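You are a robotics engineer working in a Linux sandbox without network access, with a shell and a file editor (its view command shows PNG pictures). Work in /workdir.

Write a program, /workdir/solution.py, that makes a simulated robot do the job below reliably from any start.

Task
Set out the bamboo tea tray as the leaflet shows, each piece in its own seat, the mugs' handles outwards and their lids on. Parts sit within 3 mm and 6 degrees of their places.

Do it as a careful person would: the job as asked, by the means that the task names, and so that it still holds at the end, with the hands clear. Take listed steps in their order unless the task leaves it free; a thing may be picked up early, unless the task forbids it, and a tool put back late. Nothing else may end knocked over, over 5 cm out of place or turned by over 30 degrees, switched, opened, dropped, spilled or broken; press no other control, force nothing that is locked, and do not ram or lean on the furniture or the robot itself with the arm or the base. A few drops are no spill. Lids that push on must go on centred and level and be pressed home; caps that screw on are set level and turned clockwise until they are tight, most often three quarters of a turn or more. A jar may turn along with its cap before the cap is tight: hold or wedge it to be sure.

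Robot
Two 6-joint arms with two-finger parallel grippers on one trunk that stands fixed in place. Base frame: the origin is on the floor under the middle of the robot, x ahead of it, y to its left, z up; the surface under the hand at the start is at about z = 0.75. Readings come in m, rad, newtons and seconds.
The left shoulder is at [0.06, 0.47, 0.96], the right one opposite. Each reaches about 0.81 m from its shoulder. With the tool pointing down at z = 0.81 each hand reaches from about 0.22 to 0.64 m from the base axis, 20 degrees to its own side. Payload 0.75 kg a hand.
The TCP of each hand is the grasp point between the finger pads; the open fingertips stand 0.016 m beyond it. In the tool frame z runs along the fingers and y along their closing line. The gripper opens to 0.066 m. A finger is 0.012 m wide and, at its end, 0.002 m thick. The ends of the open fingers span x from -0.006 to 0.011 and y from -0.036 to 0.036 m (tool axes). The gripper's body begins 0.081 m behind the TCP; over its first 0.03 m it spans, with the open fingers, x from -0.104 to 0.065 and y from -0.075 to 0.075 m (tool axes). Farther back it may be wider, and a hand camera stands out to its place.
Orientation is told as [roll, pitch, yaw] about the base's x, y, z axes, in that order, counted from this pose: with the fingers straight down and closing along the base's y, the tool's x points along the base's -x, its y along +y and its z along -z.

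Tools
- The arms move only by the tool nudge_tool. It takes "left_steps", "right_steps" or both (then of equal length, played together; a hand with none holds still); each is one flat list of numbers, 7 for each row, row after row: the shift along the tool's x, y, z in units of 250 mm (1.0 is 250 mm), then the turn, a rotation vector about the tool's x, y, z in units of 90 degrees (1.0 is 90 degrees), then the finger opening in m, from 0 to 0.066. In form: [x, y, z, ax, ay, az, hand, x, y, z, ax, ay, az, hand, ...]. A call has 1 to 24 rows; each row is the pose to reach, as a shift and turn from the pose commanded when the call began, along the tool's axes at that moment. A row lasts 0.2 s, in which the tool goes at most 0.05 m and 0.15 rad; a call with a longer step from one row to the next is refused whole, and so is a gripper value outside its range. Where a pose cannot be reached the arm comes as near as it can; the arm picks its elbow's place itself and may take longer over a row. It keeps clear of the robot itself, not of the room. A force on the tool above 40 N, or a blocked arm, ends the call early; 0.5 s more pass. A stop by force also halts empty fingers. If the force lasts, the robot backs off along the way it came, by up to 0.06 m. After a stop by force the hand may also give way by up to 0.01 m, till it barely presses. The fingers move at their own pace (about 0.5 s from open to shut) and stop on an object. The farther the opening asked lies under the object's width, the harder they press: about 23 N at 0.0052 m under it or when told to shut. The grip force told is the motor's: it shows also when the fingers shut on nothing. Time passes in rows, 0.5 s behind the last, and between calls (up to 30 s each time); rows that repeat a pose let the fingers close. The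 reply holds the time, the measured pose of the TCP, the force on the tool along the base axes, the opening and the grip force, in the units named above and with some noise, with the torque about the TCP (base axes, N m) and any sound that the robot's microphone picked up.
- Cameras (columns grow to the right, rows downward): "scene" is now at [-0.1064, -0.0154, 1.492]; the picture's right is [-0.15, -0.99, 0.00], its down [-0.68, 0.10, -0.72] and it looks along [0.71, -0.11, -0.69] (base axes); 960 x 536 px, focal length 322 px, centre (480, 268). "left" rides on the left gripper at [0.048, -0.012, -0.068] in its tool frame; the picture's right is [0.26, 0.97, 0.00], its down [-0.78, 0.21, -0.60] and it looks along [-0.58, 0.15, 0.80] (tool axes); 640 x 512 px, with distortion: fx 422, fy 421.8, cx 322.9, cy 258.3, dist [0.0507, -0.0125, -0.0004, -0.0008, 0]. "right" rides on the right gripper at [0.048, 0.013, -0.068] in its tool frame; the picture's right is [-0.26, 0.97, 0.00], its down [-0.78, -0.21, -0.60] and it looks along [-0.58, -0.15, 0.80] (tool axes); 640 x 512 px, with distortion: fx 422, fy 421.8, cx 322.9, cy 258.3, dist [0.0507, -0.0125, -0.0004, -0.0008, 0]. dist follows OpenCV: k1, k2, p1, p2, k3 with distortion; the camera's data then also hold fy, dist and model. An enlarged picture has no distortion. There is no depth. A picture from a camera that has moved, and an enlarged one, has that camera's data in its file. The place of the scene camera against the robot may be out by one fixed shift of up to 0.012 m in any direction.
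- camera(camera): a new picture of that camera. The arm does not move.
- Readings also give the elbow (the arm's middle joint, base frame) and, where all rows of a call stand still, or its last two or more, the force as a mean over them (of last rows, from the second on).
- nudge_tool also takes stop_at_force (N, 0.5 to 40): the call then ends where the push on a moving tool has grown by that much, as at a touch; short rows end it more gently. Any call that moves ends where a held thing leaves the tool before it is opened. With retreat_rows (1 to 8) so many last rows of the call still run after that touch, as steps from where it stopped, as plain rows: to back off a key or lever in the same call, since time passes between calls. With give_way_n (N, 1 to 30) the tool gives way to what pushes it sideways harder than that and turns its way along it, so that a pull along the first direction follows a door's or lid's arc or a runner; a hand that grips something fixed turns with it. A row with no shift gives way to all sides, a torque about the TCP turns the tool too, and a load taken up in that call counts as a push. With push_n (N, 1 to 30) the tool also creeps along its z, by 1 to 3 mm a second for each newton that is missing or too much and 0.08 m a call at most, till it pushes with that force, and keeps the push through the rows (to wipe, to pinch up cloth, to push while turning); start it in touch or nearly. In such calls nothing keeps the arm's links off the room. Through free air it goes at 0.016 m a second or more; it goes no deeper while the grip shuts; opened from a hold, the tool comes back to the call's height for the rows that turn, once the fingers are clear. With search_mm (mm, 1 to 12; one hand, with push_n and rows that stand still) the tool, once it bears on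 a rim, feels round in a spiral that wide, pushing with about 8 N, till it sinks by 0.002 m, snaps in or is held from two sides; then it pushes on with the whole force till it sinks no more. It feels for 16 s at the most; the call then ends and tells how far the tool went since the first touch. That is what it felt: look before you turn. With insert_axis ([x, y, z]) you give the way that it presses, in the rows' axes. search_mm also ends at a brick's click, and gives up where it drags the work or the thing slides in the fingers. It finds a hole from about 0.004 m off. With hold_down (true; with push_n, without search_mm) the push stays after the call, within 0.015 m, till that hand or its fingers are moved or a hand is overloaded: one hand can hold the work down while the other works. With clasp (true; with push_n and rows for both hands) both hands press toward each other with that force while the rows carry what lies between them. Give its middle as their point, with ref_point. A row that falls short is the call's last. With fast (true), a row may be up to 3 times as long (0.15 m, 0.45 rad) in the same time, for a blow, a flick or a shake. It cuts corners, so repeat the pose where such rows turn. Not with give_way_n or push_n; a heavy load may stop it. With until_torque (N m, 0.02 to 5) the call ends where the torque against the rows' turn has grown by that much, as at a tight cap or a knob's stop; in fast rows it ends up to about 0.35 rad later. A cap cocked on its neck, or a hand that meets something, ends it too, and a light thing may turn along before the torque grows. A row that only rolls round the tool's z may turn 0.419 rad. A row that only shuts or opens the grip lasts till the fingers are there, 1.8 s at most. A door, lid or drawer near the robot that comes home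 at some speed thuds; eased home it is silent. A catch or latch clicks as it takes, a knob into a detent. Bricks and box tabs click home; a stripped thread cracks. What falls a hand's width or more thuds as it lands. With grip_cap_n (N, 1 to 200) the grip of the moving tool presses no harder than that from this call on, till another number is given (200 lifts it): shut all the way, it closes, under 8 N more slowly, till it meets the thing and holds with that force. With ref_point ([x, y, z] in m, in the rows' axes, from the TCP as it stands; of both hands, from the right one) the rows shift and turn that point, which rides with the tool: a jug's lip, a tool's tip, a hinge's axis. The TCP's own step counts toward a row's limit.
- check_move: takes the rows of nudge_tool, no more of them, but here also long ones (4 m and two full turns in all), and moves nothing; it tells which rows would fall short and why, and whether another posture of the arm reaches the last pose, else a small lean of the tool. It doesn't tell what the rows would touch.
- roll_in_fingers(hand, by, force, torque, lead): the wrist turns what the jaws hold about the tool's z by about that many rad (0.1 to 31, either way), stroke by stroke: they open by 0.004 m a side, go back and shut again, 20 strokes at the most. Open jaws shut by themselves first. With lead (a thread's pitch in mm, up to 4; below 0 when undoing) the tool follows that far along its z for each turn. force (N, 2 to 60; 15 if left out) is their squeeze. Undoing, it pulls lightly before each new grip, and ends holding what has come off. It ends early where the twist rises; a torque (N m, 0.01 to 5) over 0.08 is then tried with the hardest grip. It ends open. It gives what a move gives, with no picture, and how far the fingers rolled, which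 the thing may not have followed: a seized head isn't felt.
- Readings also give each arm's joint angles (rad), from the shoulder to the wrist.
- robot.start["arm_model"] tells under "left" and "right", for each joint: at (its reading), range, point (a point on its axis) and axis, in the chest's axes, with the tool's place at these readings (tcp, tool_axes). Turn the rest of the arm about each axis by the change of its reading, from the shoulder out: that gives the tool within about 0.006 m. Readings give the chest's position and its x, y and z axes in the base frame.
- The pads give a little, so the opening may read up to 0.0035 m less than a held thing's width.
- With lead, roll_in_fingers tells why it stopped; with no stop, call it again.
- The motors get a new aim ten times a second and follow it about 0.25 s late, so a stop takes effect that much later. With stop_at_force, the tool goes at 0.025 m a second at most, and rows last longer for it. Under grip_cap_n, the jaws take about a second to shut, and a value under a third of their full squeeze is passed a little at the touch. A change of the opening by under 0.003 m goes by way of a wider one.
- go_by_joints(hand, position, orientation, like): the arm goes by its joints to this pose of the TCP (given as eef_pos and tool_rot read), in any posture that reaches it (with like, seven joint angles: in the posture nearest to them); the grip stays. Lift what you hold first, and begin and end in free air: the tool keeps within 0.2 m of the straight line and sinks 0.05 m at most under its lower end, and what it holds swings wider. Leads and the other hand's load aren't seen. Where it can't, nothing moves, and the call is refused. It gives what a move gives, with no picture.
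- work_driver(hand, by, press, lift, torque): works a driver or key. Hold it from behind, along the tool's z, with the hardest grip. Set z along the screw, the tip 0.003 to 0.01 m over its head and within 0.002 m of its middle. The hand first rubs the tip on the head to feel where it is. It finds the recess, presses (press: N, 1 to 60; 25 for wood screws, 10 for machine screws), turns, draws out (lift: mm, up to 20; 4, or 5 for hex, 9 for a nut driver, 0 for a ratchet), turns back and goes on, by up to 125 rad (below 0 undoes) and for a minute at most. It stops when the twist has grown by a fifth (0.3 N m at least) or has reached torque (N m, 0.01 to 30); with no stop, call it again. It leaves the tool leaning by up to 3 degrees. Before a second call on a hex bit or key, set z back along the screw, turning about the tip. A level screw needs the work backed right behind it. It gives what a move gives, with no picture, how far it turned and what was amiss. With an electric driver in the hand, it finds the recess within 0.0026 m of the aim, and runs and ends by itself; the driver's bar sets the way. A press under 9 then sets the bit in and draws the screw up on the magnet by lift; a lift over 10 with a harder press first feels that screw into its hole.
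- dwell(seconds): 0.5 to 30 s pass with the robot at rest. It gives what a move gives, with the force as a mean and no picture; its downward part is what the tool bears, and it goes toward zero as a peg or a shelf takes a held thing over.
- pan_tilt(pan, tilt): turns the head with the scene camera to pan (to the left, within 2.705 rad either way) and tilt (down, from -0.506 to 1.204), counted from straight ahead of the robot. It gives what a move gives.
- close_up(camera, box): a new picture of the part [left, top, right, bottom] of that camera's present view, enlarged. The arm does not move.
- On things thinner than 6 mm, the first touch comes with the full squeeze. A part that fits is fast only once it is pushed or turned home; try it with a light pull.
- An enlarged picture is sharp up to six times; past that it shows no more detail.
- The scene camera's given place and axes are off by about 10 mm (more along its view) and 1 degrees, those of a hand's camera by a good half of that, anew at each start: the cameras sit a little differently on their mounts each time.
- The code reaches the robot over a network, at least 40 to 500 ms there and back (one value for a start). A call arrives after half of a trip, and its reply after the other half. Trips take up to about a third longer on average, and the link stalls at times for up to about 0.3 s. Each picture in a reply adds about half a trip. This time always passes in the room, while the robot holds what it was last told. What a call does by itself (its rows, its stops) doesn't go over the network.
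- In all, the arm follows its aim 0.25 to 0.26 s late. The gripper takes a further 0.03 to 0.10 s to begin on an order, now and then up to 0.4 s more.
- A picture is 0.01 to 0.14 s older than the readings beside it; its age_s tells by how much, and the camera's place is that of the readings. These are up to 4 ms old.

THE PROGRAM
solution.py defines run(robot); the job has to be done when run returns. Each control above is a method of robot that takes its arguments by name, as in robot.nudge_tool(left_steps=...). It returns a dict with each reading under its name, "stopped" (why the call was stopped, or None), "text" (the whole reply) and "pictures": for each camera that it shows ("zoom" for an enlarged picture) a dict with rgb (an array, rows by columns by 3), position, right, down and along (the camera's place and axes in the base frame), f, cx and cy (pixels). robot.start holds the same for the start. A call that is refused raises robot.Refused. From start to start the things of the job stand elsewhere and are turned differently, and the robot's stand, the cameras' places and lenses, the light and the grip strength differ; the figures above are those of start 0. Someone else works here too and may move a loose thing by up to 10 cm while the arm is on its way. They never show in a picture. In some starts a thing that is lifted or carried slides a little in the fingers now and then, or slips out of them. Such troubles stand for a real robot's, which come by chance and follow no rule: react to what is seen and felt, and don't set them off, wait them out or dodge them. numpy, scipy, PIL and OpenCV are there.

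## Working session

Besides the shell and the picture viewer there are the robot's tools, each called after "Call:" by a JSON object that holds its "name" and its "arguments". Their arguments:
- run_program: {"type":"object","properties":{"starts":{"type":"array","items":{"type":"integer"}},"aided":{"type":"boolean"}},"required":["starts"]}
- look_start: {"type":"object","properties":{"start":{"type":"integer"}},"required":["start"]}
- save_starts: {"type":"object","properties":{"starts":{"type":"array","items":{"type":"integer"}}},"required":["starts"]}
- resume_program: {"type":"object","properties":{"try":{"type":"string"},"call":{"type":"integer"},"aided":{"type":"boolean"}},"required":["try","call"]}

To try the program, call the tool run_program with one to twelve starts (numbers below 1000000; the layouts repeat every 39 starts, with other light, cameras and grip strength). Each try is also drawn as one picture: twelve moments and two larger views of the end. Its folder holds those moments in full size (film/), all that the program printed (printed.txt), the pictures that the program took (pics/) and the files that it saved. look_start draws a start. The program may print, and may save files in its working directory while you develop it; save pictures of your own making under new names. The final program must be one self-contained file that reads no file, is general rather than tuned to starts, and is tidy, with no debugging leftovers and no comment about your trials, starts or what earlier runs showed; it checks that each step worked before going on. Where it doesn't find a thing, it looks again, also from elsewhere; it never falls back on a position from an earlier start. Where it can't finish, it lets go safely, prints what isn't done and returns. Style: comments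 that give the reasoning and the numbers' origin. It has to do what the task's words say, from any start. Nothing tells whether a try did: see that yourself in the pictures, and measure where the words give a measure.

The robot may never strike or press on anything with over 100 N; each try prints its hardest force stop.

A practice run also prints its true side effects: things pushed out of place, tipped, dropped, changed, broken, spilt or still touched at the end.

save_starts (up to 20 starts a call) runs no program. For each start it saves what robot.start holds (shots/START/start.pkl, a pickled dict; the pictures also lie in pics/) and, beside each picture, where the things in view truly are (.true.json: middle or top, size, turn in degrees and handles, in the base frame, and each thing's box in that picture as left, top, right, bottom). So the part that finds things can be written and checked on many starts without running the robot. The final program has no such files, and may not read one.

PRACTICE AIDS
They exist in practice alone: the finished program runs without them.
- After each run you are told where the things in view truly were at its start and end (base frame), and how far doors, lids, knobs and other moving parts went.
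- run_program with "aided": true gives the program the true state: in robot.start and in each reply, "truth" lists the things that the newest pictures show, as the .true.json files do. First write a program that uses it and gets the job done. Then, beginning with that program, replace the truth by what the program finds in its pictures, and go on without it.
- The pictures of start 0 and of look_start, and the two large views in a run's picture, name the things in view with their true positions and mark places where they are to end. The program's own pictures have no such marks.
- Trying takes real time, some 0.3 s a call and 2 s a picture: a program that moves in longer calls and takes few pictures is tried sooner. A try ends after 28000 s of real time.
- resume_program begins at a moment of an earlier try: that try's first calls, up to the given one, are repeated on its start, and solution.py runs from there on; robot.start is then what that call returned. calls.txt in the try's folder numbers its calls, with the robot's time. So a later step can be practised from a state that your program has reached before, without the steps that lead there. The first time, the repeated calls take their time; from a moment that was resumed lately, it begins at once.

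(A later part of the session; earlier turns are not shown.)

```bash
cd /workdir && cat src/i_arm.py src/l_eyes.py src/m_moves.py
```

```text
# --------------------------------------------------------------------------
# Moving an arm.  Paths are laid out in joint readings, and each joint is aimed
# beyond its goal by as much as weight and friction will hold it back.
# --------------------------------------------------------------------------

class Trouble(Exception):
    """A step did not go as planned; the scene has to be looked at anew."""


class Lag:
    """How far each joint comes to rest from its aim: a sag, less a band along the way it moved.

    Both grow with the weight's torque.  The usual values (mrad, and mrad per N m) are from
    stepping each joint to and fro; they are refined after every move through free air.
    """

    USUAL = np.array([[0, 0, 2.5, 0], [1.1, 3.28, 8, 1.55], [-2, 2.4, 3, 1.8],
                      [0, 10, 3, 5], [-1, 9, 3.5, 5], [0, 20, 4.5, 0]]) * 1e-3
    SPREAD = 0.2 * np.abs(USUAL) + [1e-3, 0, 3e-4, 0]
    DRIFT = np.array([0.2, 0.7, 0.5, 0.3, 0.3, 0.3]) * 1e-3  # what the model misses, per 0.2 rad
    SCATTER = np.array([1.5, 2, 4.5, 3, 4, 4]) * 1e-3  # of the same move, made many times

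    def __init__(self):
        self.values = self.USUAL.copy()
        self.cov = self.SPREAD[:, None] ** 2 * np.eye(4)

    @staticmethod
    def terms(torques, ways):
        return np.column_stack([np.ones(6), torques, -ways, -ways * np.abs(torques)])

    def at(self, torques, ways):
        return np.sum(self.terms(torques, ways) * self.values, axis=1)

    def learn(self, torques, ways, lag, travel):
        self.cov[:, [0, 2], [0, 2]] += self.DRIFT[:, None] ** 2 * min(travel / 0.2 + 0.1, 2)
        terms = self.terms(torques, ways) * np.abs(ways)[:, None]
        carried = np.einsum("jab,jb->ja", self.cov, terms)
        gain = carried / (np.sum(carried * terms, axis=1) + self.SCATTER ** 2)[:, None]
        self.values += gain * np.clip(lag - self.at(torques, ways), -0.01, 0.01)[:, None]
        self.cov -= gain[:, :, None] * carried[:, None]


def read_joints(reading, side):
    """Joint angles from both readings, whose noise (0.6 mrad; 1 mrad and 0.3 mm) is independent."""
    joints = np.array(reading[side + "_joint angles"])[[0, 1, 3, 4, 5, 6]] * READING_SIGN[side]
    return blended(side, joints, read_pose(reading, side), np.repeat([1e-3, 0.3 * MM], 3))


def blended(side, joints, pose, noise):
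    tool, axes, places = chain(side, joints)
    slopes = np.linalg.solve(twist_map(tool), joint_twists(axes, places)) / noise[:, None]
    miss = six_of(inv(tool) @ pose) / noise
    return joints + np.linalg.solve(slopes.T @ slopes + np.eye(6) / 6e-4 ** 2, slopes.T @ miss)


@functools.lru_cache(maxsize=8)
def finger_mesh(opening):
    return Mesh(both_fingers(finger_patches(), opening))


@functools.lru_cache(maxsize=8)
def finger_root_mesh(opening):
    """The roots are rounded along x, which shows this close to the lens."""
    (low_x, inner, low_z), (high_x, outer, high_z) = FINGER_ROOT
    outline = oblong((low_x + high_x) / 2, (low_z + high_z) / 2, high_x - low_x, high_z - low_z, 9.9)
    return Mesh(both_fingers(lofted([np.insert(outline, 1, y, axis=1) for y in (outer, inner)], BLACK),
                             opening))


class Arm:
    # Joint changes that move the fingertips by under 0.2 mm are not worth the friction's scatter.
    DEADBAND = np.array([0.4, 0.6, 0.5, 1.2, 1.0, 2.0]) * 1e-3
    TRAVEL, APPROACH, CREEP = 30 * MM, 10 * MM, 2.5 * MM  # per row of 0.2 s

    def __init__(self, robot, belief, side):
        self.robot, self.side = robot, side
        self.linkage = Linkage(belief, side, read_joints(robot.start, side))
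        self.mount = inv(chain(side, self.joints)[0]) @ told_pose(robot.start["pictures"][side])
        self.camera = Frame(belief)
        self.camera.put(self.pose @ self.mount, spreads(0.6 * DEG, [4 * MM, 4 * MM, 8 * MM]),
                        self.linkage)
        self.wide = View(robot.start["pictures"][side], self.camera)
        self.lag = Lag()
        self.aim = self.joints  # what the motors were last told, as joint angles
        self.opening = self.width = WIDE_OPEN  # as asked, and as read
        self.held, self.held_width = None, 0.0

    @property
    def joints(self):
        return self.linkage.joints

    @property
    def pose(self):
        return self.linkage.pose

    def fingers(self):
        return Body(finger_mesh(round(max(self.width, 0), 4)), self.pose)

    def veils(self):
        """The arm's parts, as far as they hide things."""
        parts = [Body(HANDS[self.side], self.pose, True),
                 Body(finger_root_mesh(round(self.width, 3)), self.pose, True)]
        for start, end in zip(self.linkage.places[1:3], self.linkage.places[2:4]):
            parts.append(Body(LIMB, pose_of(upright_turn(unit(end - start)).T, start), True))
        return parts + [self.fingers()]

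    def read(self, reply):
        self.linkage.note(read_joints(reply, self.side))
        self.width = reply[self.side + "_width"]

    def view(self, point=None):
        """A picture from the hand, enlarged to some 0.25 m about a point if one is given.

        Its told place is the arm's freshest and finest reading.
        """
        if point is None:
            picture = self.robot.camera(camera=self.side)["pictures"][self.side]
        else:
            focal = np.clip(self.wide.local(point)[2] * self.wide.size[0] / 0.25, 500, 1900)
            box = self.wide.box_about(point, focal)
            picture = self.robot.close_up(camera=self.side, box=box)["pictures"]["zoom"]
        told = told_pose(picture) @ inv(self.mount)
        self.linkage.note(blended(self.side, self.joints, told, np.repeat([1e-4, 0.03 * MM], 3)))
        return View(picture, self.camera)

    def jump(self, joints):
        """Goes through free air by the robot's own path, after which the aim is exactly known."""
        pose = chain(self.side, joints)[0]
        angles = Rotation.from_matrix(pose[:3, :3] @ FINGERS_DOWN).as_euler("xyz")
        reply = self.robot.go_by_joints(
            hand=self.side, position=pose[:3, 3].tolist(), orientation=angles.tolist(),
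            like=np.insert(joints * READING_SIGN[self.side], 2, 0).tolist())
        self.aim = joints
        self.read(reply)

    def play(self, aims, **options):
        """Sends aims as rows, cut so that none passes the limits of 0.05 m and 0.15 rad."""
        poses, rows = [chain(self.side, self.aim)[0]], []
        for start, end in zip([self.aim] + aims, aims):
            pose = chain(self.side, end)[0]
            parts = int(max(np.linalg.norm(pose[:3, 3] - poses[-1][:3, 3]) / 0.046,
                            turn_angle(pose, poses[-1]) / 0.135)) + 1
            rows += list(np.linspace(start, end, parts + 1)[1:])
            poses.append(pose)
        while rows:
            back = inv(chain(self.side, self.aim)[0])
            steps = [six_of(back @ chain(self.side, row)[0]) for row in rows[:24]]
            steps = list(itertools.takewhile(lambda step: np.linalg.norm(step[:3]) < 1.5, steps))
            numbers = [float(number) for step in steps for number in
                       (*step[3:] / 0.25, *step[:3] / (np.pi / 2), self.opening)]
            reply = self.robot.nudge_tool(**{self.side + "_steps": numbers}, **options)
            self.aim, rows = rows[len(steps) - 1], rows[len(steps):]
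            self.read(reply)
            if reply["stopped"]:
                self.aim = self.joints  # a stop sets the aim to where the arm is
                raise Trouble(reply["stopped"])
        if self.held and self.width < self.held_width - min(2.5 * MM, 0.6 * self.held_width):
            raise Trouble(f"the {self.held.name} left the {self.side} hand")
        return reply

    def aim_for(self, joints, ways):
        return joints - self.lag.at(weight_torques(*chain(self.side, joints), self.linkage.load), ways)

    def move(self, path, pace, free=True):
        """Passes through some joint readings, and comes to rest on the last.

        A joint that is left straining creeps on for seconds, so the last row takes the strain off.
        """
        points = [self.joints]
        for end in path:
            a, b = chain(self.side, points[-1])[0], chain(self.side, end)[0]
            parts = max(np.linalg.norm(b[:3, 3] - a[:3, 3]) / pace,
                        max(turn_angle(a, b), np.abs(end - points[-1]).max()) / (4 * pace))
            marks = np.linspace(0, 1, int(parts + 0.9) + 1)[1:]
            if pace > self.APPROACH and len(marks):  # ease out, lest the arm cut the corner
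                marks = np.append(marks[:-1], 1 - np.array([0.35, 0.08, 0]) / len(marks))
            points += [points[-1] + mark * (end - points[-1]) for mark in marks]
        points = np.array(points + [path[-1]])
        moving = np.ptp(points, axis=0) > self.DEADBAND
        ways, aims = np.zeros(6), []
        for start, end in zip(points, points[1:]):
            ways = np.where(np.abs(end - start) > 1e-5, np.sign(end - start), ways) * moving
            if not aims and pace <= self.APPROACH:
                aims.append(self.aim_for(start, ways))
            aims.append(self.aim_for(end, ways))
        self.play(aims + aims[-1:] + [self.aim_for(path[-1], np.zeros(6))])
        if free:
            self.lag.learn(self.linkage.torques, ways, self.joints - aims[-1],
                           np.ptp(points, axis=0).max())

    def glide(self, poses, pace, free=True):
        """Takes the hand along straight lines through some true poses."""
        path, last = [], self.pose
        for pose in poses:
            parts = int(np.linalg.norm(pose[:3, 3] - last[:3, 3]) / min(pace, 15 * MM)
                        + turn_angle(pose, last) / 0.1) + 1
            path += [self.linkage.readings_for(between(last, pose, (k + 1) / parts))[0]
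                     for k in range(parts)]
            last = pose
        self.move(path, pace, free)

    def miss(self, pose, point=PAD):
        """From where a point of the hand is to where it would be at a pose."""
        return apply(pose, point) - apply(self.pose, point)

    def settle(self, pose, within, point=PAD):
        """Corrects in small steps till a point of the hand is sideways close enough to its place."""
        for _ in range(4):
            miss = self.miss(pose, point)
            if np.linalg.norm(miss[:2]) > within or abs(miss[2]) > 1.3 * MM:
                self.glide([pose], self.APPROACH)

    def set_fingers(self, opening):
        self.opening = float(np.clip(opening, 0, WIDE_OPEN))
        self.play([self.aim] * 2)

    def let_go(self, opening):
        self.held, self.linkage.load = None, 0.0
        self.set_fingers(opening)


# --------------------------------------------------------------------------
# Looking with the scene camera.
# --------------------------------------------------------------------------

# Focal lengths in pixels of enlarged scene pictures; the last is the sharpest there is.
WHOLE, TILE, FINE = 700, 1200, 1900


class Eyes:
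    """Takes pictures and keeps the scene up to date."""

    def __init__(self, robot, scene):
        self.robot, self.scene, self.wide = robot, scene, None

    def open(self):
        """Points the head at the counter, where it then stays, and finds the tray."""
        scene = self.scene
        for pan, tilt in ((0, 0.85), (0.25, 0.75), (-0.25, 0.75)):
            self.robot.pan_tilt(pan=pan, tilt=tilt)
            picture = self.robot.camera(camera="scene")["pictures"]["scene"]
            scene.camera.put(told_pose(picture), spreads(1.2 * DEG, [8 * MM, 8 * MM, 12 * MM]))
            self.wide, scene.home = View(picture, scene.camera), None
            for _, pixel in list(Search(self.wide, scene).spots(scene.tray.kind, 2)):
                scene.home = self.wide.on_level(pixel, TABLE_Z + TRAY_TOP * MM)
                scene.search([self.zoom(scene.home, TILE)], [scene.tray])
                if scene.tray.known:
                    scene.home = scene.tray.pose[:3, 3].copy()
                    return
        raise Trouble("the tray was not found")

    def zoom(self, point, focal):
        box = self.wide.box_about(point, focal)
        return View(self.robot.close_up(camera="scene", box=box)["pictures"]["zoom"], self.scene.camera)

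    def survey(self):
        """Checks all things against three pictures of the counter and looks for the missing.

        Seated pieces show too little from here to be given up; the hands look at those.
        """
        scene = self.scene
        views = [self.zoom(scene.home + [-0.02, y, 0.03], TILE) for y in (0, 0.38, -0.38)]
        for things in (scene.boards, scene.pieces):
            for view in views:
                scene.observe(view)
            for thing in things:
                thing.known &= thing.misses == 0 or thing.parent is not None
            missing = [thing for thing in things if not thing.known]
            if missing:
                scene.search(views, missing)
            scene.tray.known = True
        self.wide = View(self.robot.camera(camera="scene")["pictures"]["scene"], scene.camera)
        scene.chart(self.wide)

    def glance(self):
        """Tells from one picture whether the loose things that the arms leave in sight are in place."""
        view = self.zoom(self.scene.home + [-0.02, 0, 0.03], WHOLE)
        arms = widened(silhouette(view, [body for arm in self.scene.arms for body in arm.veils()]), 12)
        for thing in self.scene.things():
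            hidden = view.sample(view.pixels(apply(thing.pose, thing.kind.skin))[None], arms).mean()
            if thing.parent is None and hidden < 0.2 and self.scene.follow(view, thing) is False:
                if thing.misses and not self.scene.follow(self.zoom(thing.middle, TILE), thing):
                    return False
        return True

    def check(self, arm, piece, closely=True, watcher=None):
        """Looks at a piece from a hand, from the other if it watches, and from the head.

        Tells whether it is as thought, or None if no camera has it in sight.
        """
        verdicts, foot = [], piece.pose[:3, 3] + 10 * MM * Z
        for camera in filter(None, (arm, watcher)):
            view = camera.view(None if camera is arm else foot)
            verdicts.append(self.scene.observe(view).get(piece))
            if verdicts[-1] is False and arm.held is piece and not any(verdicts):
                verdicts[-1] = self.scene.refind_held(view, piece)
        if closely or not any(verdicts):
            verdicts.append(self.scene.observe(self.zoom(foot, FINE)).get(piece))
        return any(verdicts) or (False if False in verdicts else None)


# --------------------------------------------------------------------------
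# Getting about with the arms, and looking with their cameras.
# --------------------------------------------------------------------------

# Out of the scene camera's sight of the counter, and clear of the wall beside it.
PARKED = {side: pose_of(FINGERS_DOWN, [0.24, 1.04 * SHOULDER[side][1], 1.13]) for side in SIDES}


def raised(side, pose, height):
    """A pose lifted to a height, and drawn in where the arm would not reach it there."""
    pose = shifted(pose, max(height - pose[2, 3], 0) * Z)
    wrist = pose[:3, 3] - WRIST_TO_TCP * pose[:3, 2] - SHOULDER[side]
    over = np.linalg.norm(wrist[:2]) - np.sqrt((ARM_SPAN - 3 * MM) ** 2 - wrist[2] ** 2)
    return shifted(pose, -max(over, 0) * unit(wrist * [1, 1, 0]))


class Moves:
    APART = 0.3  # in y, of an idle hand from the middle and from a working one; each spans 0.11 m

    def __init__(self, robot, scene, rng):
        self.robot, self.scene, self.rng = robot, scene, rng
        self.arms = {arm.side: arm for arm in scene.arms}

    def travel(self, arm, pose):
        """Goes up, across and down, as low as is safe, so that what slips does not fall far."""
        terrain = Terrain(self.scene, [arm.held])
        points = hand_points(arm.side, round(max(arm.opening, arm.width), 2))
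        if arm.held:
            points = np.vstack([points, apply(inv(arm.pose) @ arm.held.pose, arm.held.kind.skin)])
        tried = []
        for height in np.arange(0.8, 1.08, 0.02):
            ends = np.array([raised(arm.side, end, height) for end in (arm.pose, pose)])
            start, end = joints_for(arm.side, ends)[0]
            tools = np.array([chain(arm.side, joints)[0] for joints in
                              np.linspace(start, end, int(np.abs(end - start).max() / 0.04) + 2)])
            tried.append((terrain.headroom(tools, points)[:, 4].min(), ends))
            if tried[-1][0] > 15 * MM:
                break
        ends = max(tried, key=lambda entry: entry[0])[1]
        arm.move([arm.linkage.readings_for(stop)[0] for stop in (*ends, pose)], Arm.TRAVEL)
        if arm.held:
            arm.held.loosen(arm.held.nudge(0.4))

    @staticmethod
    def is_parked(arm):
        return np.linalg.norm(arm.miss(PARKED[arm.side])) < 0.06

    def park(self, arm):
        if not self.is_parked(arm):
            self.travel(arm, PARKED[arm.side])
            self.resync(arm)

    def make_way_for(self, arm, point):
        """Parks the other hand, unless it watches from its own side and far from a point."""
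        other = self.arms[other_side(arm.side)]
        aside = np.sign(SHOULDER[other.side][1]) * (other.pose[1, 3] - np.array([0, point[1]]))
        if np.any(aside < self.APART):
            self.park(other)

    def resync(self, arm):
        """Rows count from an aim that is never told; a move by joints makes it known again."""
        joints = joints_for(arm.side, PARKED[arm.side])[0]
        for lift in (0, 0.03, -0.03):
            with contextlib.suppress(self.robot.Refused):
                return arm.jump(joints - [0, lift, 0, 0, 0, 0])

    def aimed_at(self, arm, point, ranges):
        """Random tool poses that have a point at these distances beyond and between the fingertips."""
        bearing, lean, roll = self.rng.uniform([-np.pi, 0, -np.pi], [np.pi, 0.8, np.pi],
                                               (len(ranges), 3)).T
        tools = np.tile(np.eye(4), (len(ranges), 1, 1))
        tools[:, :3, :3] = about(2, bearing) @ about(1, lean) @ FINGERS_DOWN @ about(2, roll)
        sights = apply(arm.mount, np.outer(ranges, [0, -0.12, 1]))
        return shifted(tools, point - np.einsum("nij,nj->ni", tools[:, :3, :3], sights))

    def vantage(self, point, arms):
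        """Takes an open hand to where its camera has a point before it, and returns the view."""
        count, terrain, found = 600, Terrain(self.scene), []
        for arm in arms:
            tools = self.aimed_at(arm, point, np.full(count, 0.24))
            cost = effort(arm.side, tools) + self.rng.uniform(0, 0.7, count) + 0.5 * self.is_parked(arm)
            for index in np.argsort(cost)[:min(np.isfinite(cost).sum(), 40)]:
                if terrain.headroom(tools[index, None], hand_points(arm.side, WIDE_OPEN))[0, 4] > 30 * MM:
                    found.append((cost[index], arm, tools[index]))
                    break
        if not found:
            return None
        _, arm, tool = min(found, key=lambda entry: entry[0])
        self.park(self.arms[other_side(arm.side)])
        arm.opening = WIDE_OPEN
        self.travel(arm, tool)
        return arm.view()

    def post_watcher(self, worker, tool, points):
        """Takes the idle hand to where it sees some points while the worker's is at a tool pose.

        A hand's own fingers hide the foot of what they hold, and its arm hides it from the head.
        """
        arm, middle = self.arms[other_side(worker.side)], points.mean(axis=0)
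        tools = self.aimed_at(arm, middle, self.rng.uniform(0.25, 0.8, 6000))
        aside = np.sign(SHOULDER[arm.side][1]) * (tools[:, 1, 3, None] - [0, middle[1]])
        tools = tools[np.all(aside > self.APART + 0.02, axis=1) & (tools[:, 0, 3] > 0.25)]
        pixel = arm.wide.pixels(middle)
        if np.all(np.abs(pixel - arm.wide.centre - [0, -60]) < [60, 110]) and not self.is_parked(arm):
            tools = np.vstack([arm.pose[None], tools])
        eyes = spread_over(tools, arm.mount[None, :3, 3])[:, 0]
        cost = (0.5 * effort(arm.side, tools) + 2 * np.linalg.norm(eyes - middle, axis=1)
                + np.minimum(10 * np.linalg.norm(tools[:, :3, 3] - arm.pose[:3, 3], axis=1), 0.5))
        terrain, solids = Terrain(self.scene, [worker.held]), hand_solids(worker.side, worker.width)
        chosen = np.argsort(cost)[:min(np.isfinite(cost).sum(), 80)]
        room = terrain.headroom(tools[chosen], hand_points(arm.side, WIDE_OPEN))[:, 4]
        chosen = chosen[room > 30 * MM]
        for index in chosen:
            rays = points + np.arange(6, 260, 6)[:, None, None] * MM * unit(eyes[index] - points)
            barred = ((rays[..., 2] < terrain.levels[terrain.cells(rays), 0])
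                      | (distances(solids, apply(inv(tool), rays.reshape(-1, 3))) < 0).reshape(len(rays), -1))
            cost[index] += 4 * barred.any(axis=0).mean()
        if not len(chosen):
            return None
        best = tools[chosen[np.argmin(cost[chosen])]]
        if not np.array_equal(best, arm.pose):
            arm.opening = WIDE_OPEN
            self.travel(arm, best)
        return arm

    def calibrate(self, arm):
        """Learns how a hand and its camera truly lie, from the fingers and the boards in its view."""
        toward, views = np.sign(SHOULDER[arm.side][1]), []
        for x, y in ((-0.03, 0.06), (-0.05, 0.0), (0.02, 0.1), (0.0, 0.3), (-0.1, 0.33)):
            view = self.vantage(self.scene.home + [x, toward * y, 0.02], [arm])
            if view:
                views.append(view)
                self.scene.observe(view)
        if views:
            self.scene.follow_fingers(views, arm)

    def hunt(self, wanted):
        """Looks from above, one place after the other, for pieces that the head does not find."""
        for x, y in itertools.product((0.05, -0.12), (0.3, 0.45, 0.15, 0, -0.15, -0.3, -0.45)):
            missing = [piece for piece in wanted if not piece.known]
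            view = missing and self.vantage(self.scene.home + [x, y, 0], self.scene.arms)
            if view:
                self.scene.observe(view)
                self.scene.search([view], missing)
```

```bash
cd /workdir && cat src/j_grips.py src/k_route.py
```

```text
# --------------------------------------------------------------------------
# Grips, and the room that a hand needs.
# --------------------------------------------------------------------------

def grip_sites(name):
    """Where a piece can be held: point, closing axis, width, depth (all mm) and a cost.

    The depth is how far the fingertips go beyond the point.  Sites cost more the farther
    they lie from the middle of the weight, or the less they leave to hold on to.
    """
    if "stick" in name:
        return [((0, 0, z), X, 12, 3.5, cost)
                for z, cost in ((73, 0), (62, 0.1), (52, 0.4), (42, 0.6), (30, 1))]
    if "carton" in name:
        return ([((0, y, z), X, 27, 5, abs(y) / 40 + cost)
                 for y in (0, 11, -11) for z, cost in ((50, 0), (57, 0.3), (32, 0.3))]
                + [((0, 0, z), Y, 43, 5, cost) for z, cost in ((50, 0.1), (57, 0.4), (32, 0.3))])
    if name == "mug":  # too wide for the jaws: pinched by its wall, clear of the handle
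        ways = [turn(angle * DEG * Z) @ X for angle in range(40, 321, 20)]
        return ([(32 * way + (85 - low) * Z, way, 4, 5, cost)
                 for way in ways for low, cost in ((10, 0), (4, 0.8))]
                + [((x, 0, z), Y, 9.8, 4, 2.5) for x, z in ((47, 70.3), (62, 48), (45, 24.5))])
    return {
        "divider": [((x, 0, z), Y, 3.5, 5, abs(x) / 30 + (45 - z) / 40)
                    for x in (0, 8, -8) for z in (45, 34, 22)]
                   + [((0, y, 26), X, 34, 3, 2) for y in (1.5, -1.5)],
        "organiser": [((0, y, 28), X, 42, 5, abs(y) / 50) for y in (0, 25, -25, 50, -50)]
                     + [((x, 0, 31), X, 6, 5, 0.8) for x in (18, -18)]
                     + [((0, y, 32), Y, 4, 5, 1.5) for y in (75, -75)],
        "milk": [((0, 0, 25.5), X, 39, 7, 0), ((0, 0, 9), X, 31, 3, 1.5)],
        "spoon": [((0, 0, 9), Y, 5.7, 4, 0), ((13, 0, 8.5), Y, 5.3, 3, 0.3),
                  ((-16, 0, 7), Y, 7, 3, 0.5)],
        "infuser": [((0, 0, 60), X, 56, 3.5, 0), ((0, 0, 61), X, 56, 2, 0.5),
                    ((0, 0, 28), X, 52, 4, 1.5)],
        "lid": [((0, 0, 19), X, 16, 4, 0), ((0, 0, 21), X, 16, 3, 0.2), ((0, 0, 8), X, 60, 3, 2)],
    }[name]


FINGER_GAP = 5 * MM  # on each side of a piece; several times the error of a looked-at grip
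BODY_POINTS = {side: HANDS[side].surface_points(11 * MM) for side in SIDES}


@functools.cache
def finger_points(opening):
    """Points on both fingers at an opening: dense on the slim ends, sparse on the roots."""
    sections = np.array(FINGER)
    points = []
    for z in (17.2, 14, 10, 5, 0, -6, -12, -20, -28, -37, -47):
        a, b, inner, outer = (np.interp(z, sections[:, 0], column) for column in sections.T[1:])
        points += [(x, y, z) for x in np.linspace(a, b, 3 if z > -10 else 5) for y in (inner, outer)]
    points += list(itertools.product(*(np.linspace(low, high, count) for low, high, count
                                       in zip(*FINGER_ROOT, (5, 2, 2)))))
    points = np.array(points) * MM + opening / 2 * Y
    return np.vstack([points, points * [1, -1, 1]])


def hand_points(side, opening):
    return np.vstack([finger_points(opening), BODY_POINTS[side]])


def hand_solids(side, opening):
    """Boxes around a hand; the tapering fingers are taken in short lengths."""
    sections, half = np.array(FINGER), opening / 2 / MM
    blocks = [FINGER_ROOT]
    for low, high in itertools.pairwise((-47, -30, -15, -5, 4, 11, 17.2)):
        a, b, _, outer = (np.interp(low, sections[:, 0], column) for column in sections.T[1:])
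        blocks.append(((a, 0, low), (b, outer, high)))
    corners = [(np.array(pair) + half * Y) * [1, sign, 1] for pair in blocks for sign in (1, -1)]
    corners += HAND_BLOCKS + [np.array(CAMERA_BLOCK) * [1, 1 if side == "right" else -1, 1]]
    return [box(np.min(pair, axis=0), np.max(pair, axis=0)) for pair in corners]


def spread_over(poses, points):
    """Points carried by each of many poses."""
    return points @ np.swapaxes(poses[..., :3, :3], -1, -2) + poses[..., None, :3, 3]


class Grips:
    """Tool poses in a piece's frame, with the width between the pads and a cost for each."""

    def __init__(self, poses, widths, costs):
        self.poses, self.widths, self.costs = np.array(poses), np.array(widths), np.array(costs)
        self.openings = np.minimum(self.widths + 2 * FINGER_GAP, WIDE_OPEN).round(4)

    def only(self, chosen):
        return Grips(self.poses[chosen], self.widths[chosen], self.costs[chosen])


@functools.cache
def grips_of(kind):
    """Every site with every lean about its closing axis, as far as the piece leaves room."""
    found = []
    for point, axis, width, depth, cost in grip_sites(kind.name):
        # For a piece that is alike when turned half round, half the leans say all.
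        for lean, sign in itertools.product(range(-170 if kind.spins == 1 else 0, 181, 10), (1, -1)):
            along = turn(lean * DEG * axis) @ -Z
            rot = np.column_stack([np.cross(sign * axis, along), sign * axis, along])
            pose = pose_of(rot, (point - rot @ [PAD[0] / MM, 0, FINGER[-1][0] - depth]) * MM)
            if (distances(kind.solids, apply(pose, finger_points(width * MM))).min() > -1 * MM and
                    distances(kind.solids, apply(pose, BODY_POINTS["left"])).min() > 5 * MM):
                found.append((pose, width * MM, cost))
    return Grips(*zip(*found))


def effort(side, tools, rise=0.0):
    """The cost of tool poses to an arm; infinite unless it reaches them, also lifted by rise."""
    joints, spare = joints_for(side, tools)
    if rise:
        wrist = tools[..., :3, 3] - WRIST_TO_TCP * tools[..., :3, 2] + rise * Z - SHOULDER[side]
        spare = np.minimum(spare, ARM_SPAN - np.linalg.norm(wrist, axis=-1))
    # The limits leave room for the joints' offsets.  With the elbow or the wrist nearly
    # straight, the arm follows small steps badly.
    within = np.all((joints > [-1.9, -1.2, 0.3, -1.9, 0.3, -2.85])
                    & (joints < [1.9, 1.185, 2.8, 1.9, 1.85, 2.85]), axis=-1) & (spare > 5 * MM)
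    lean = np.arccos(np.clip(-tools[..., 2, 2], -1, 1))
    cost = (0.7 * lean ** 2 + 2.5 * np.maximum(1 - spare / (45 * MM), 0) ** 2
            + np.maximum((joints[..., 1] - 1.12) / 0.065, 0) ** 2
            + np.maximum(1.5 - joints[..., 4] / 0.45, 0) ** 2
            + 0.02 * joints[..., 5] ** 2 + 0.05 * joints[..., 3] ** 2
            + 0.4 * np.maximum(-tools[..., 2, 0], 0))  # from below, the camera sees less
    return np.where(within & (lean < 85 * DEG), cost, np.inf)


class Terrain:
    """The heights of all that stands on the counter.  What is free here is free from above."""

    CELL = 2 * MM
    CORNER, SHAPE = np.array([-0.1, -0.9]), (540, 900)
    MARGINS = (0, 1, 2, 4, 9)  # in cells

    def __init__(self, scene, without=()):
        self.heights = np.full(self.SHAPE, TABLE_Z, np.float32)
        faces = []
        for thing in scene.things():
            if thing not in without:
                corners = apply(thing.pose, thing.mesh.points)[thing.mesh.triangles]
                faces.append(corners[thing.mesh.normals @ thing.pose[2, :3] > 0.02])
        faces = np.vstack(faces)
        tops = faces[:, :, 2].max(axis=1)
        outlines = np.round(16 * (faces[:, :, :2] - self.CORNER) / self.CELL).astype(np.int32)
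        for face in np.argsort(tops):
            cv2.fillConvexPoly(self.heights, outlines[face, :, ::-1].copy(), tops[face], cv2.LINE_8, 4)
        # The narrow margins bar a grip, the wide ones only cost; so they get what is merely suspected.
        self.levels = np.stack([
            cv2.dilate(np.maximum(self.heights, scene.clutter if margin < 4 else scene.suspected),
                       cv2.getStructuringElement(cv2.MORPH_ELLIPSE, (2 * margin + 1,) * 2)).ravel()
            for margin in self.MARGINS], axis=1)

    @classmethod
    def cells(cls, points):
        index = ((points[..., :2] - cls.CORNER) / cls.CELL + 0.5).astype(int)
        return (index[..., 0].clip(0, cls.SHAPE[0] - 1) * cls.SHAPE[1]
                + index[..., 1].clip(0, cls.SHAPE[1] - 1))

    def headroom(self, poses, points):
        """How high some points are over the terrain widened by 0, 2, 4, 8 and 18 mm (n x 5)."""
        out = [np.zeros((0, self.levels.shape[1]))]
        for first in range(0, len(poses), 200):
            world = spread_over(poses[first:first + 200], points).astype(np.float32)
            out.append((world[..., 2:] - self.levels[self.cells(world)]).min(axis=1))
        return np.vstack(out)

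    def crowding(self, side, tools, opening):
        """The cost of a hand's nearness to things; infinite where it would touch."""
        cost = np.full(len(tools), np.inf)
        fingers = self.headroom(tools, finger_points(opening))
        free = (fingers[:, 0] > -0.7 * MM) & (fingers[:, 1] > -2 * MM)  # tips may graze the floor
        body = self.headroom(tools[free], BODY_POINTS[side])
        near = ((fingers[free, 2:4] < -1 * MM) @ [0.8, 0.3] + 0.3 * (fingers[free, 0] < 1 * MM)
                + (body[:, 3:] < [8 * MM, 15 * MM]) @ [0.7, 0.2])
        cost[free] = np.where(body[:, 2] > 4 * MM, near, np.inf)
        return cost


# --------------------------------------------------------------------------
# Routes.  A piece goes to its seat in one grip where one arm reaches both ends
# with it; else it is set down on the way, or passed from hand to hand.
# --------------------------------------------------------------------------

def other_side(side):
    return SIDES[1 - SIDES.index(side)]


class Seat:
    """A piece's place, given in the frame of what carries it.

    depth: how far above its place a piece first meets the seat's rim.
    slack: how far it may be off sideways and still go in.
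    drops: heights over its place at which it may be let go, once the seat guides it.
    """

    def __init__(self, name, base, place, depth, slack, drops=(0,)):
        self.kind, self.base, self.place = KINDS[name], base, np.array(place) * MM
        self.depth, self.slack, self.drops = depth * MM, slack * MM, np.array(drops) * MM
        self.rot = turn(np.sign(place[1]) * np.pi / 2 * Z) if name == "mug" else np.eye(3)
        self.piece = None

    def carrier(self):
        return self.base.piece if isinstance(self.base, Seat) else self.base

    def pose(self):
        base = self.carrier().pose
        if isinstance(self.base, Seat):
            base = self.base.kind.aligned(base, self.base.pose())
        return base @ pose_of(self.rot, self.place)

    def holds(self, piece):
        """Whether a piece is in this seat.

        A piece that is down in its seat cannot be over 2 mm off sideways, so the tests that count
        are those of height and angle.  They are well within the task's 3 mm and 6 degrees, except
        for slim pieces, which lean by up to 4 degrees in their holes.  A piece that has passed
        is not taken out again for what may be the error of a distant look.
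        """
        if not (piece.known and piece.kind is self.kind and self.carrier()):
            return False
        pose = self.pose()
        way = piece.middle - apply(pose, piece.mesh.middle)
        errors = np.array([np.linalg.norm(way[:2]) / (3.5 * MM), abs(way[2]) / (2.4 * MM),
                           self.kind.apart(piece.pose, pose) / ((6.5 if self.kind.is_slim else 4) * DEG)])
        return errors.max() < (1.4 if piece is self.piece else 1)


class Leg:
    """One carry: the arm, its grip, the piece's pose as planned and as gripped, and where to."""

    def __init__(self, cost, side, grips, origin, gripped):
        self.cost, self.side, self.origin, self.gripped = cost, side, origin, gripped
        self.grip, self.width, self.opening = grips.poses[0], grips.widths[0], grips.openings[0]
        self.target, self.drop, self.seated, self.taker = None, 0.0, False, None


class Route:
    RELAY, HANDOVER = 2.5, 3.0  # as much as a cramped and far-stretched grip costs

    def __init__(self, scene, piece, seat, rng):
        self.scene, self.piece, self.seat, self.rng = scene, piece, seat, rng
        self.kind, self.grips = piece.kind, grips_of(piece.kind)
        self.holder = next((arm for arm in scene.arms if arm.held is piece), None)
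        if self.holder:  # its present grip comes first, and is the only one to start with
            self.grips = Grips([inv(piece.pose) @ self.holder.pose, *self.grips.poses],
                               [self.holder.width + PAD_GIVE, *self.grips.widths], [0, *self.grips.costs])
        self.terrain = Terrain(scene, [piece])
        self.likes = self.kind.likes()
        self.drops = np.repeat(seat.drops, len(self.likes))
        self.goals = shifted(np.tile(seat.pose() @ self.likes, (len(seat.drops), 1, 1)),
                             self.drops[:, None] * Z)
        self.spots, self.spot_costs = np.zeros((0, 4, 4)), np.zeros(0)

    def rate(self, side, grips, poses, rise):
        """The cost of each grip (columns) on the piece at each pose (rows)."""
        tools = poses[:, None] @ grips.poses
        cost = effort(side, tools, rise)
        for opening in np.unique(grips.openings):
            chosen = np.isfinite(cost) & (grips.openings == opening)
            cost[chosen] += self.terrain.crowding(side, tools[chosen], opening)
        return cost

    def starts(self, stage):
        """The piece's poses to grip it in, with costs: closing fingers can also turn it a little."""
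        pose, middle = self.piece.pose, self.piece.middle
        poses = [(pose, 0.0)]
        if self.kind.rests[0] @ pose[2, :3] < 0.7 and self.kind.is_slim:
            poses.append((pose @ turned_about(np.eye(4), self.kind.mesh.middle, np.pi * X), 0.0))
        if stage and not self.scene.is_held_fast(self.piece):
            turns = [(7, X), (7, Y)] + [(12, Z), (24, Z)] * bool(self.kind.spins or pose[2, 2] < 0.7)
            poses += [(turned_about(pose, middle, sign * angle * DEG * axis), 1 + angle / 15)
                      for angle, axis in turns for sign in (1, -1)]
        return (np.vstack([pose @ self.likes for pose, _ in poses]),
                np.repeat([cost for _, cost in poses], len(self.likes)))

    def picks(self, stage):
        """Poses to start from, and for each arm the cost of each grip (columns) at each (rows)."""
        if self.holder:
            costs = {side: np.full((1, len(self.grips.costs)), np.inf) for side in SIDES}
            costs[self.holder.side][0, 0] = 0
            return self.piece.pose[None], costs
        starts, turning = self.starts(stage)
        return starts, {side: self.rate(side, self.grips, starts, 40 * MM) + turning[:, None]
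                        + self.grips.costs for side in SIDES}

    def free_spots(self, count, rests):
        """Random poses in which the piece would lie level, with room around it."""
        terrain, found = self.terrain, []
        for rest in rests:
            rot, tries = upright_turn(rest), 2500
            skin = self.kind.skin @ rot.T
            foot = skin[skin[:, 2] < skin[:, 2].min() + 1.5 * MM]
            poses = np.tile(np.eye(4), (tries, 1, 1))
            poses[:, :3, :3] = about(2, self.rng.uniform(0, 2 * np.pi, tries))
            poses[:, :2, 3] = self.rng.normal([0.36, 0], [0.1, 0.14], (tries, 2))
            poses = poses[self.scene.open_ground.ravel()[terrain.cells(poses[:, :3, 3])]]
            under = terrain.cells(spread_over(poses, foot))
            floor = terrain.levels[under, 0]
            poses[:, 2, 3] = floor.max(axis=1) - skin[:, 2].min()
            room = terrain.headroom(poses, skin)
            good = ((np.ptp(floor, axis=1) < 1 * MM) & (floor[:, 0] < TABLE_Z + 17 * MM)
                    & (room[:, 3] > -1 * MM) & self.scene.open_ground.ravel()[under].all(axis=1))
            cost = 0.3 * (room[:, 4] < -1 * MM) + 1.5 * (rest[2] < 0.9)
            found += list(zip(poses[good] @ pose_of(rot), cost[good]))[:count]
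        return (np.array([pose for pose, _ in found]).reshape(-1, 4, 4),
                np.array([cost for _, cost in found]))

    def to_seat(self, side, grips):
        return (self.rate(side, grips, self.goals, self.seat.depth + 15 * MM)
                + self.drops[:, None] / (25 * MM))

    def lay_relays(self, useful, rests, legs):
        """Picks spots on the way, each with the cost of going on from it in up to so many legs."""
        spots, own = self.free_spots(120 if self.kind.spins else 25, rests)
        self.spots = (spots[:, None] @ self.likes).reshape(-1, 4, 4)
        grips = {side: self.grips.only(useful[side]) for side in SIDES}
        there = {side: self.rate(side, grips[side], self.spots, 40 * MM).reshape(
            len(spots), len(self.likes), len(useful[side])).min(axis=1) for side in SIDES}
        onward = {side: self.to_seat(side, grips[side]).min(axis=0) for side in SIDES}
        for _ in range(legs):
            costs = self.RELAY + own + np.hstack([there[side] + grips[side].costs + onward[side]
                                                  for side in SIDES]).min(axis=1, initial=np.inf)
            onward = {side: np.minimum(onward[side], (there[side] + costs[:, None]).min(
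                axis=0, initial=np.inf)) for side in SIDES}
        kept = np.argsort(costs)[:min(np.isfinite(costs).sum(), 60)]
        self.spots = (spots[kept, None] @ self.likes).reshape(-1, 4, 4)
        self.spot_costs = np.repeat(costs[kept], len(self.likes))

    def onward(self, side, grips):
        """The cost of each way on (rows: goals, then spots) with each grip (columns)."""
        return np.vstack([self.to_seat(side, grips),
                          self.rate(side, grips, self.spots, 40 * MM) + self.spot_costs[:, None]])

    def aim(self, leg, grip):
        """Sets a leg's target for a grip, and returns what is left of the route's cost."""
        costs = self.onward(leg.side, Grips([grip], [leg.width], [0]))[:, 0]
        row = np.argmin(costs)
        if np.isfinite(costs[row]):
            leg.seated = row < len(self.goals)
            leg.drop = self.drops[row] if leg.seated else 0.0
            leg.target = shifted(np.vstack([self.goals, self.spots])[row], -leg.drop * Z)
        return costs[row]

    def offers(self, side):
        """Tool poses in which a hand holds a piece out to the other, with their costs."""
        toward = 1 if side == "right" else -1
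        rots = [turn(toward * bearing * DEG * Z) @ turn(-lean * DEG * Y) @ FINGERS_DOWN
                @ turn(roll * DEG * Z) for bearing in (60, 90) for lean in (20, 40, 60)
                for roll in range(0, 360, 30)]
        # Well over the counter, so that a piece that slips is not lost.
        x = max(0.38, self.scene.home[0] - 0.15)
        tools = np.array([pose_of(rot, np.array([x, 0, z]) - rot @ PAD)
                          for z in (0.88, 0.93) for rot in rots])
        costs = effort(side, tools) + 6 * (tools[:, 2, 3] - 0.88)
        costs[self.terrain.headroom(tools, hand_points(side, 0.03))[:, 4] < 20 * MM] = np.inf
        return tools[np.isfinite(costs)], costs[np.isfinite(costs)]

    def handover(self, side, giving, taking, limit):
        """The cheapest passing of the piece under a limit: its cost, both grips, and the poses."""
        grips, taker, best = self.grips, other_side(side), None
        offers, offer_costs = self.offers(side)
        takes = np.argsort(taking)[:min(np.isfinite(taking).sum(), 80)]
        spun = (self.likes[:, None] @ grips.poses[takes]).reshape(-1, 4, 4)
        takes = np.tile(takes, len(self.likes))
        for give in np.argsort(giving)[:60]:
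            if giving[give] + taking.min() + self.HANDOVER + 0.5 > limit:
                break
            relative = inv(grips.poses[give]) @ spun
            near = np.flatnonzero((relative[:, 2, 2] < np.cos(65 * DEG)) & (np.linalg.norm(
                spread_over(relative, PAD[None])[:, 0] - PAD, axis=1) > 14 * MM))
            pieces = offers @ inv(grips.poses[give])
            lowest = self.terrain.headroom(pieces, self.kind.skin)[:, 4]
            costs = (effort(taker, offers[:, None] @ relative[near]) + taking[takes[near]]
                     + np.where(lowest > 15 * MM, offer_costs, np.inf)[:, None]
                     + giving[give] + self.HANDOVER)
            solids = hand_solids(side, grips.openings[give])
            for column in np.argsort(costs.min(axis=0))[:25]:
                take, points = takes[near[column]], hand_points(taker, grips.openings[takes[near[column]]])
                if costs[:, column].min() >= limit:
                    break
                gap = distances(solids, apply(relative[near[column]], points)).min()
                if gap > 3 * MM:
                    tools = offers @ relative[near[column]]
                    total = costs[:, column] + 0.5 * (gap < 6 * MM) + np.where(
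                        self.terrain.headroom(tools, points)[:, 4] > 20 * MM, 0, np.inf)
                    row = np.argmin(total)
                    if total[row] < limit:
                        limit = total[row]
                        best = limit, give, take, pieces[row], tools[row] @ inv(grips.poses[take])
        return best

    def first_leg(self):
        """The first leg of the cheapest route, or None.  Longer routes are tried only at need."""
        grips, best = self.grips, None
        seat = {side: self.to_seat(side, grips).min(axis=0) + grips.costs for side in SIDES}
        for stage in range(3):
            starts, picks = self.picks(stage)
            pick = {side: picks[side].min(axis=0) for side in SIDES}
            if stage:
                most = 30 if stage == 1 else 200
                useful = {side: np.unique(np.concatenate(
                    [np.argsort(cost)[:min(np.isfinite(cost).sum(), most)]
                     for cost in (pick[side], seat[side])]
                    + [self.rng.permutation(len(grips.costs))[:100 * (stage - 1)]])) for side in SIDES}
                if not self.kind.is_slim:
                    self.lay_relays(useful, self.kind.rests[:1 if stage == 1 else 3], stage)
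            onward = {side: seat[side] - grips.costs for side in SIDES}
            best = None
            for side in SIDES:
                if stage:
                    onward[side][useful[side]] = self.onward(side, grips.only(useful[side])).min(axis=0)
                total = pick[side] + onward[side]
                grip = np.argmin(total)
                if total[grip] < (best.cost if best else np.inf):
                    best = Leg(total[grip], side, grips.only([grip]), self.piece.pose,
                               starts[np.argmin(picks[side][:, grip])])
                    self.aim(best, best.grip)
            # Thin pieces do not stand by themselves; others are passed only as a last resort.
            for side in SIDES if stage > (not self.kind.is_slim) else ():
                taker = other_side(side)
                passed = self.handover(side, pick[side], onward[taker] + grips.costs,
                                       best.cost if best else 30)
                if passed:
                    cost, give, take, offered, taken = passed
                    best = Leg(cost, side, grips.only([give]), self.piece.pose,
                               starts[np.argmin(picks[side][:, give])])
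                    best.target, best.taker = offered, Leg(0, taker, grips.only([take]), offered, taken)
                    self.aim(best.taker, best.taker.grip)
            if best and best.cost < (3.5, 12, np.inf)[stage]:
                break
        return best
```

```bash
cd /workdir && cat exp/ck.sh; sed -n 1,200p runs/014_start10/log.txt | sed -n '/c31 CARRY/,/c86 /p' | grep -v found | cut -c1-230 | head -70
```

```text
#!/bin/sh
# ck.sh run from to [pattern] : compact raw log
awk -v a=$2 -v b=$3 '{n=substr($2,2)+0} n>=a&&n<=b' runs/$1/log.txt | grep -E "${4:-check|settled|TROUBLE|NOTE|CARRY|fingers|found|STOP}" | sed -e 's/  */ /g' -e 's/\[ /[/g' -e 's/ \]/]/g' -e 's/^ *[0-9.]* //' -e 's/ check [a-z ]* \([TF]\)[a-z]*/ \1/' -e 's/settled [a-z ]*/S /' -e 's/inhand /h/' -e 's/toseat /s/' -e 's/est-true /e/' | cut -c1-${W:-150}
  74.2 c31 CARRY organiser [ 526.9 -215.9  778.4] tilt 0 seat [75. -3.  6.] right cost 5.4 w42 pad[  0.  -48.8  26.6] lean 40>40 seat drop 0 cpu 20
  74.2 c31  pick
  81.0 c32    move r pace 30.0 miss [ 0.9 -0.5 -1.1] dq [-1.6  2.9 -1.8 -0.8 -2.1 -1. ] F [-8.6 -8.9 -1. ] w 52.2
  81.0 c33   glance True [] cpu 0.4
  81.0 c34   see 34_right rigmat:0.98 org:0.85 redcar:0.98 tra:0.85
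  81.0 c34   refind organiser True cpu 0.3
  85.2 c35    move r pace 10.0 miss [ 0.3  0.2 -0.7] dq [-0.2  2.4 -2.7  0.2 -0.7 -1.2] F [ -8.8 -10.3  -0.5] w 52.2
  85.2 c36   see 36_right rigmat:0.99 org:0.87 redcar:0.97
  85.2 c36  check organiser True 0.87  est-true [-11.7  -3.2   0.3] tilt 0/0
  88.5 c37    move r pace 3.8 miss [ -3.7  -1.  -11.4] dq [ -0.2   6.7  21.7  13.3 -17.4  -9.1] F [2.3 3.4 5.3] w 51.3
  90.6 c38    move r pace 10.0 miss [ -2.5  -1.1 -10.4] dq [ -2.2   8.2  14.1  13.9 -14.9  -9.1] F [-2.8 -0.8  7.6] w 51.3
  92.6 c39    move r pace 10.0 miss [ -3.6  -1.1 -10.2] dq [ -1.    7.4  15.4  15.2 -11.6  -9.2] F [2.3 3.1 8.7] w 51.3
  94.7 c40    move r pace 10.0 miss [ -3.4  -1.  -10.2] dq [ 0.2 15.   3.  10.5 -2.9 -7.7] F [-7.6 -9.   6.5] w 52.2
  96.8 c41    move r pace 10.0 miss [ -3.   -0.7 -10.4] dq [ 0.5 19.8 -5.   8.5  0.8 -9.5] F [-11.3 -13.6   4.8] w 52.1
  98.3 c42    fingers r asked 0.0 read 5.4
  98.3 c42 TROUBLE in pick the right hand missed the organiser
  98.3 c42 RECOVER
 100.6 c43    fingers r asked 15.4 read 15.3
 103.5 c44    move r pace 10.0 miss [0.4 0.7 3.7] dq [-0.1 -5.8 -2.7  1.2  2.   2.2] F [10.1 12.  -0.4] w 15.3
 111.4 c46    move r pace 30.0 miss [-0.7 -1.6 -0. ] dq [-2.2 -2.1  1.4 -5.9  0.2  0.3] F [-0.4  0.9 -2.4] w 15.3
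 112.5 c50   see 48_zoom tra:0.96 lefmat:0.77 rigmat:0.86 spo:0.95 org:0.13! mug:0.90 cofsti:0.91 sugsti:0.88 inf:0.83 redcar:0.62 grecar:0.80 div:0.82 mil:0.99 mug:0.96
 112.5 c50   see 49_zoom lefmat:0.79 tra:0.95 spo:0.94 spo:0.94 mug:0.96 mug:0.89 inf:0.81 inf:0.82 lid:0.89 lid:0.80
 112.5 c50   see 50_zoom rigmat:0.92 tra:0.97 org:0.13! cofsti:0.91 sugsti:0.93 cofsti:0.90 sugsti:0.85 redcar:0.63 yelcar:0.93 grecar:0.82 div:0.79 mil:0.99 mil:0.96
 112.5 c50   see 48_zoom tra:0.96 lefmat:0.77 rigmat:0.87 spo:0.94 org:0.14! mug:0.91 cofsti:0.91 sugsti:0.88 inf:0.82 redcar:0.63 grecar:0.81 div:0.80 mil:0.99 mug:0.96
 112.5 c50   see 49_zoom lefmat:0.79 tra:0.95 spo:0.92 spo:0.93 mug:0.95 mug:0.89 inf:0.80 inf:0.83 lid:0.90 lid:0.80
 112.5 c50   see 50_zoom rigmat:0.92 tra:0.97 org:0.13! cofsti:0.92 sugsti:0.94 cofsti:0.90 sugsti:0.85 redcar:0.63 yelcar:0.93 grecar:0.82 div:0.81 mil:1.00 mil:0.96
 112.5 c51 SURVEY missing ['divider'] cpu 8
 112.5 c51 plan cpu 0.3 
 112.5 c51 CARRY organiser [ 548.7 -203.   776.9] tilt 0 seat [75. -3.  6.] right cost 4.3 w42 pad[  0.  -48.8  26.6] lean 40>40 seat drop 0 cpu 30
 112.5 c51  pick
 131.1 c53    move r pace 30.0 miss [2.2 1.3 7.5] dq [ -0.3 -12.9  -0.5  -3.5  -1.2   0.6] F [ 5.5  5.9 -1. ] w 52.2
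 131.1 c54   glance True [] cpu 0.3
 131.1 c55   see 55_right org:0.72 rigmat:0.98 redcar:0.98 tra:0.90
 131.1 c55   refind organiser True cpu 0.4
 135.6 c56    move r pace 10.0 miss [-1.7  1.1 -4. ] dq [ 1.1  7.5 -4.6  8.6  0.4 -5.6] F [-2.7 -3.8  3.4] w 52.3
 135.6 c57   see 57_right org:0.79 rigmat:1.00 redcar:0.96 tra:0.87
 135.6 c57  check organiser True 0.79  est-true [-11.6  -3.    0.5] tilt 3/4
 140.4 c58    move r pace 3.8 miss [-4.5 -0.2 -9.2] dq [ 1.5  9.5  7.9 13.8 -3.7 -9.2] F [-1.9 -3.1  6.1] w 52.2
 142.5 c59    move r pace 10.0 miss [-3.8 -0.3 -9.4] dq [ 2.1  9.8 10.4  8.2 -7.3 -2.4] F [-4.1 -5.5  6.6] w 51.8
 144.7 c60    move r pace 10.0 miss [-4.3 -0.7 -9.5] dq [ 1.8  9.6 10.4 10.3 -4.8 -5.1] F [-6.3 -7.9  5.9] w 51.8
 146.9 c61    move r pace 10.0 miss [-5.2 -0.9 -8.9] dq [ 1.6  9.7  7.2 14.   1.7 -9.1] F [-2.6 -2.4  7.5] w 51.7
 148.9 c62    move r pace 10.0 miss [-3.4 -1.  -9.4] dq [ 2.   9.7 12.4  4.3 -8.  -0.3] F [-7.4 -8.8  7.1] w 52.3
 150.6 c63    fingers r asked 0.0 read 5.3
 150.6 c63 TROUBLE in pick the right hand missed the organiser
 150.6 c63 RECOVER
 153.1 c64    fingers r asked 15.3 read 15.4
 156.0 c65    move r pace 10.0 miss [ 2.5 -0.5  6.2] dq [-1.1 -5.2 -7.5 -9.4  5.4  3.5] F [ 9.8 10.9 -0.4] w 15.4
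 164.6 c67    move r pace 30.0 miss [ 0.7 -0.7  2.4] dq [  1.1   5.  -11.7  -3.9   7.3   4.6] F [-3.   0.8 -1.5] w 15.4
 165.7 c71   see 69_zoom tra:0.96 lefmat:0.77 rigmat:0.87 org:0.33! spo:0.95 mug:0.90 cofsti:0.91 sugsti:0.88 inf:0.82 redcar:0.87 grecar:0.83 div:0.80 mil:0.99 mug:0.95
 165.7 c71   see 70_zoom lefmat:0.79 tra:0.96 spo:0.93 spo:0.94 mug:0.97 mug:0.90 inf:0.80 inf:0.83 lid:0.90 lid:0.79
 165.7 c71   see 71_zoom rigmat:0.91 tra:0.97 org:0.10! cofsti:0.91 sugsti:0.95 cofsti:0.92 sugsti:0.86 redcar:0.87 yelcar:0.96 grecar:0.82 div:0.78 mil:1.00 mil:0.97
 165.7 c71   see 69_zoom tra:0.96 lefmat:0.77 rigmat:0.87 org:0.35! spo:0.95 mug:0.90 cofsti:0.93 sugsti:0.89 inf:0.82 redcar:0.86 grecar:0.83 div:0.79 mil:0.99 mug:0.94
 165.7 c71   see 70_zoom lefmat:0.79 tra:0.96 spo:0.92 spo:0.94 mug:0.96 mug:0.90 inf:0.80 inf:0.83 lid:0.89 lid:0.79
 165.7 c71   see 71_zoom rigmat:0.91 tra:0.97 org:0.23! cofsti:0.91 sugsti:0.94 cofsti:0.92 sugsti:0.87 redcar:0.87 yelcar:0.96 grecar:0.83 div:0.81 mil:1.00 mil:0.97
 165.7 c72 SURVEY missing ['divider'] cpu 8
 165.7 c72 plan cpu 0.2 
 165.7 c72 CARRY organiser [ 569.4 -186.7  775.5] tilt 7 seat [75. -3.  6.] right cost 4.3 w42 pad[  0.  -48.8  26.6] lean 36>40 seat drop 0 cpu 39
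 165.7 c72  pick
 184.3 c74    move r pace 30.0 miss [ 4.3  4.1 12.9] dq [  1.7 -11.8 -19.1  -6.6   5.4  -6.4] F [-3.  -2.8 -2.1] w 52.4
 184.3 c75   glance True [] cpu 0.4
 184.3 c76   see 76_right org:0.04! rigmat:0.99 tra:0.93
 184.3 c76   refind organiser False cpu 3.7
 184.3 c76 TROUBLE in pick the organiser is not where it was
 184.3 c76 RECOVER
 191.2 c77    fingers r asked 62.4 read 62.3
 194.1 c78    move r pace 10.0 miss [ 1.1 -1.1  0.7] dq [-0.3 -2.1  5.3 -8.3 -3.8  4.8] F [ -9.6 -11.4  -0.7] w 62.3
 202.6 c80    move r pace 30.0 miss [-0.6 -1.4  2. ] dq [-4.7 -1.1 -6.3 -2.6  5.5 -1.6] F [-0.1  0.8 -1.9] w 62.3
 203.7 c84   see 82_zoom tra:0.96 lefmat:0.77 rigmat:0.87 spo:0.95 mug:0.90 cofsti:0.93 sugsti:0.89 inf:0.82 redcar:0.85 grecar:0.82 div:0.83 mil:0.99 mug:0.97
 203.7 c84   see 83_zoom lefmat:0.79 tra:0.95 spo:0.92 spo:0.94 mug:0.96 mug:0.90 inf:0.80 inf:0.82 lid:0.90 lid:0.80
 203.7 c84   see 84_zoom rigmat:0.91 tra:0.97 cofsti:0.93 sugsti:0.95 cofsti:0.92 sugsti:0.85 redcar:0.86 yelcar:0.96 grecar:0.83 div:0.81 mil:1.00 mil:0.96
```

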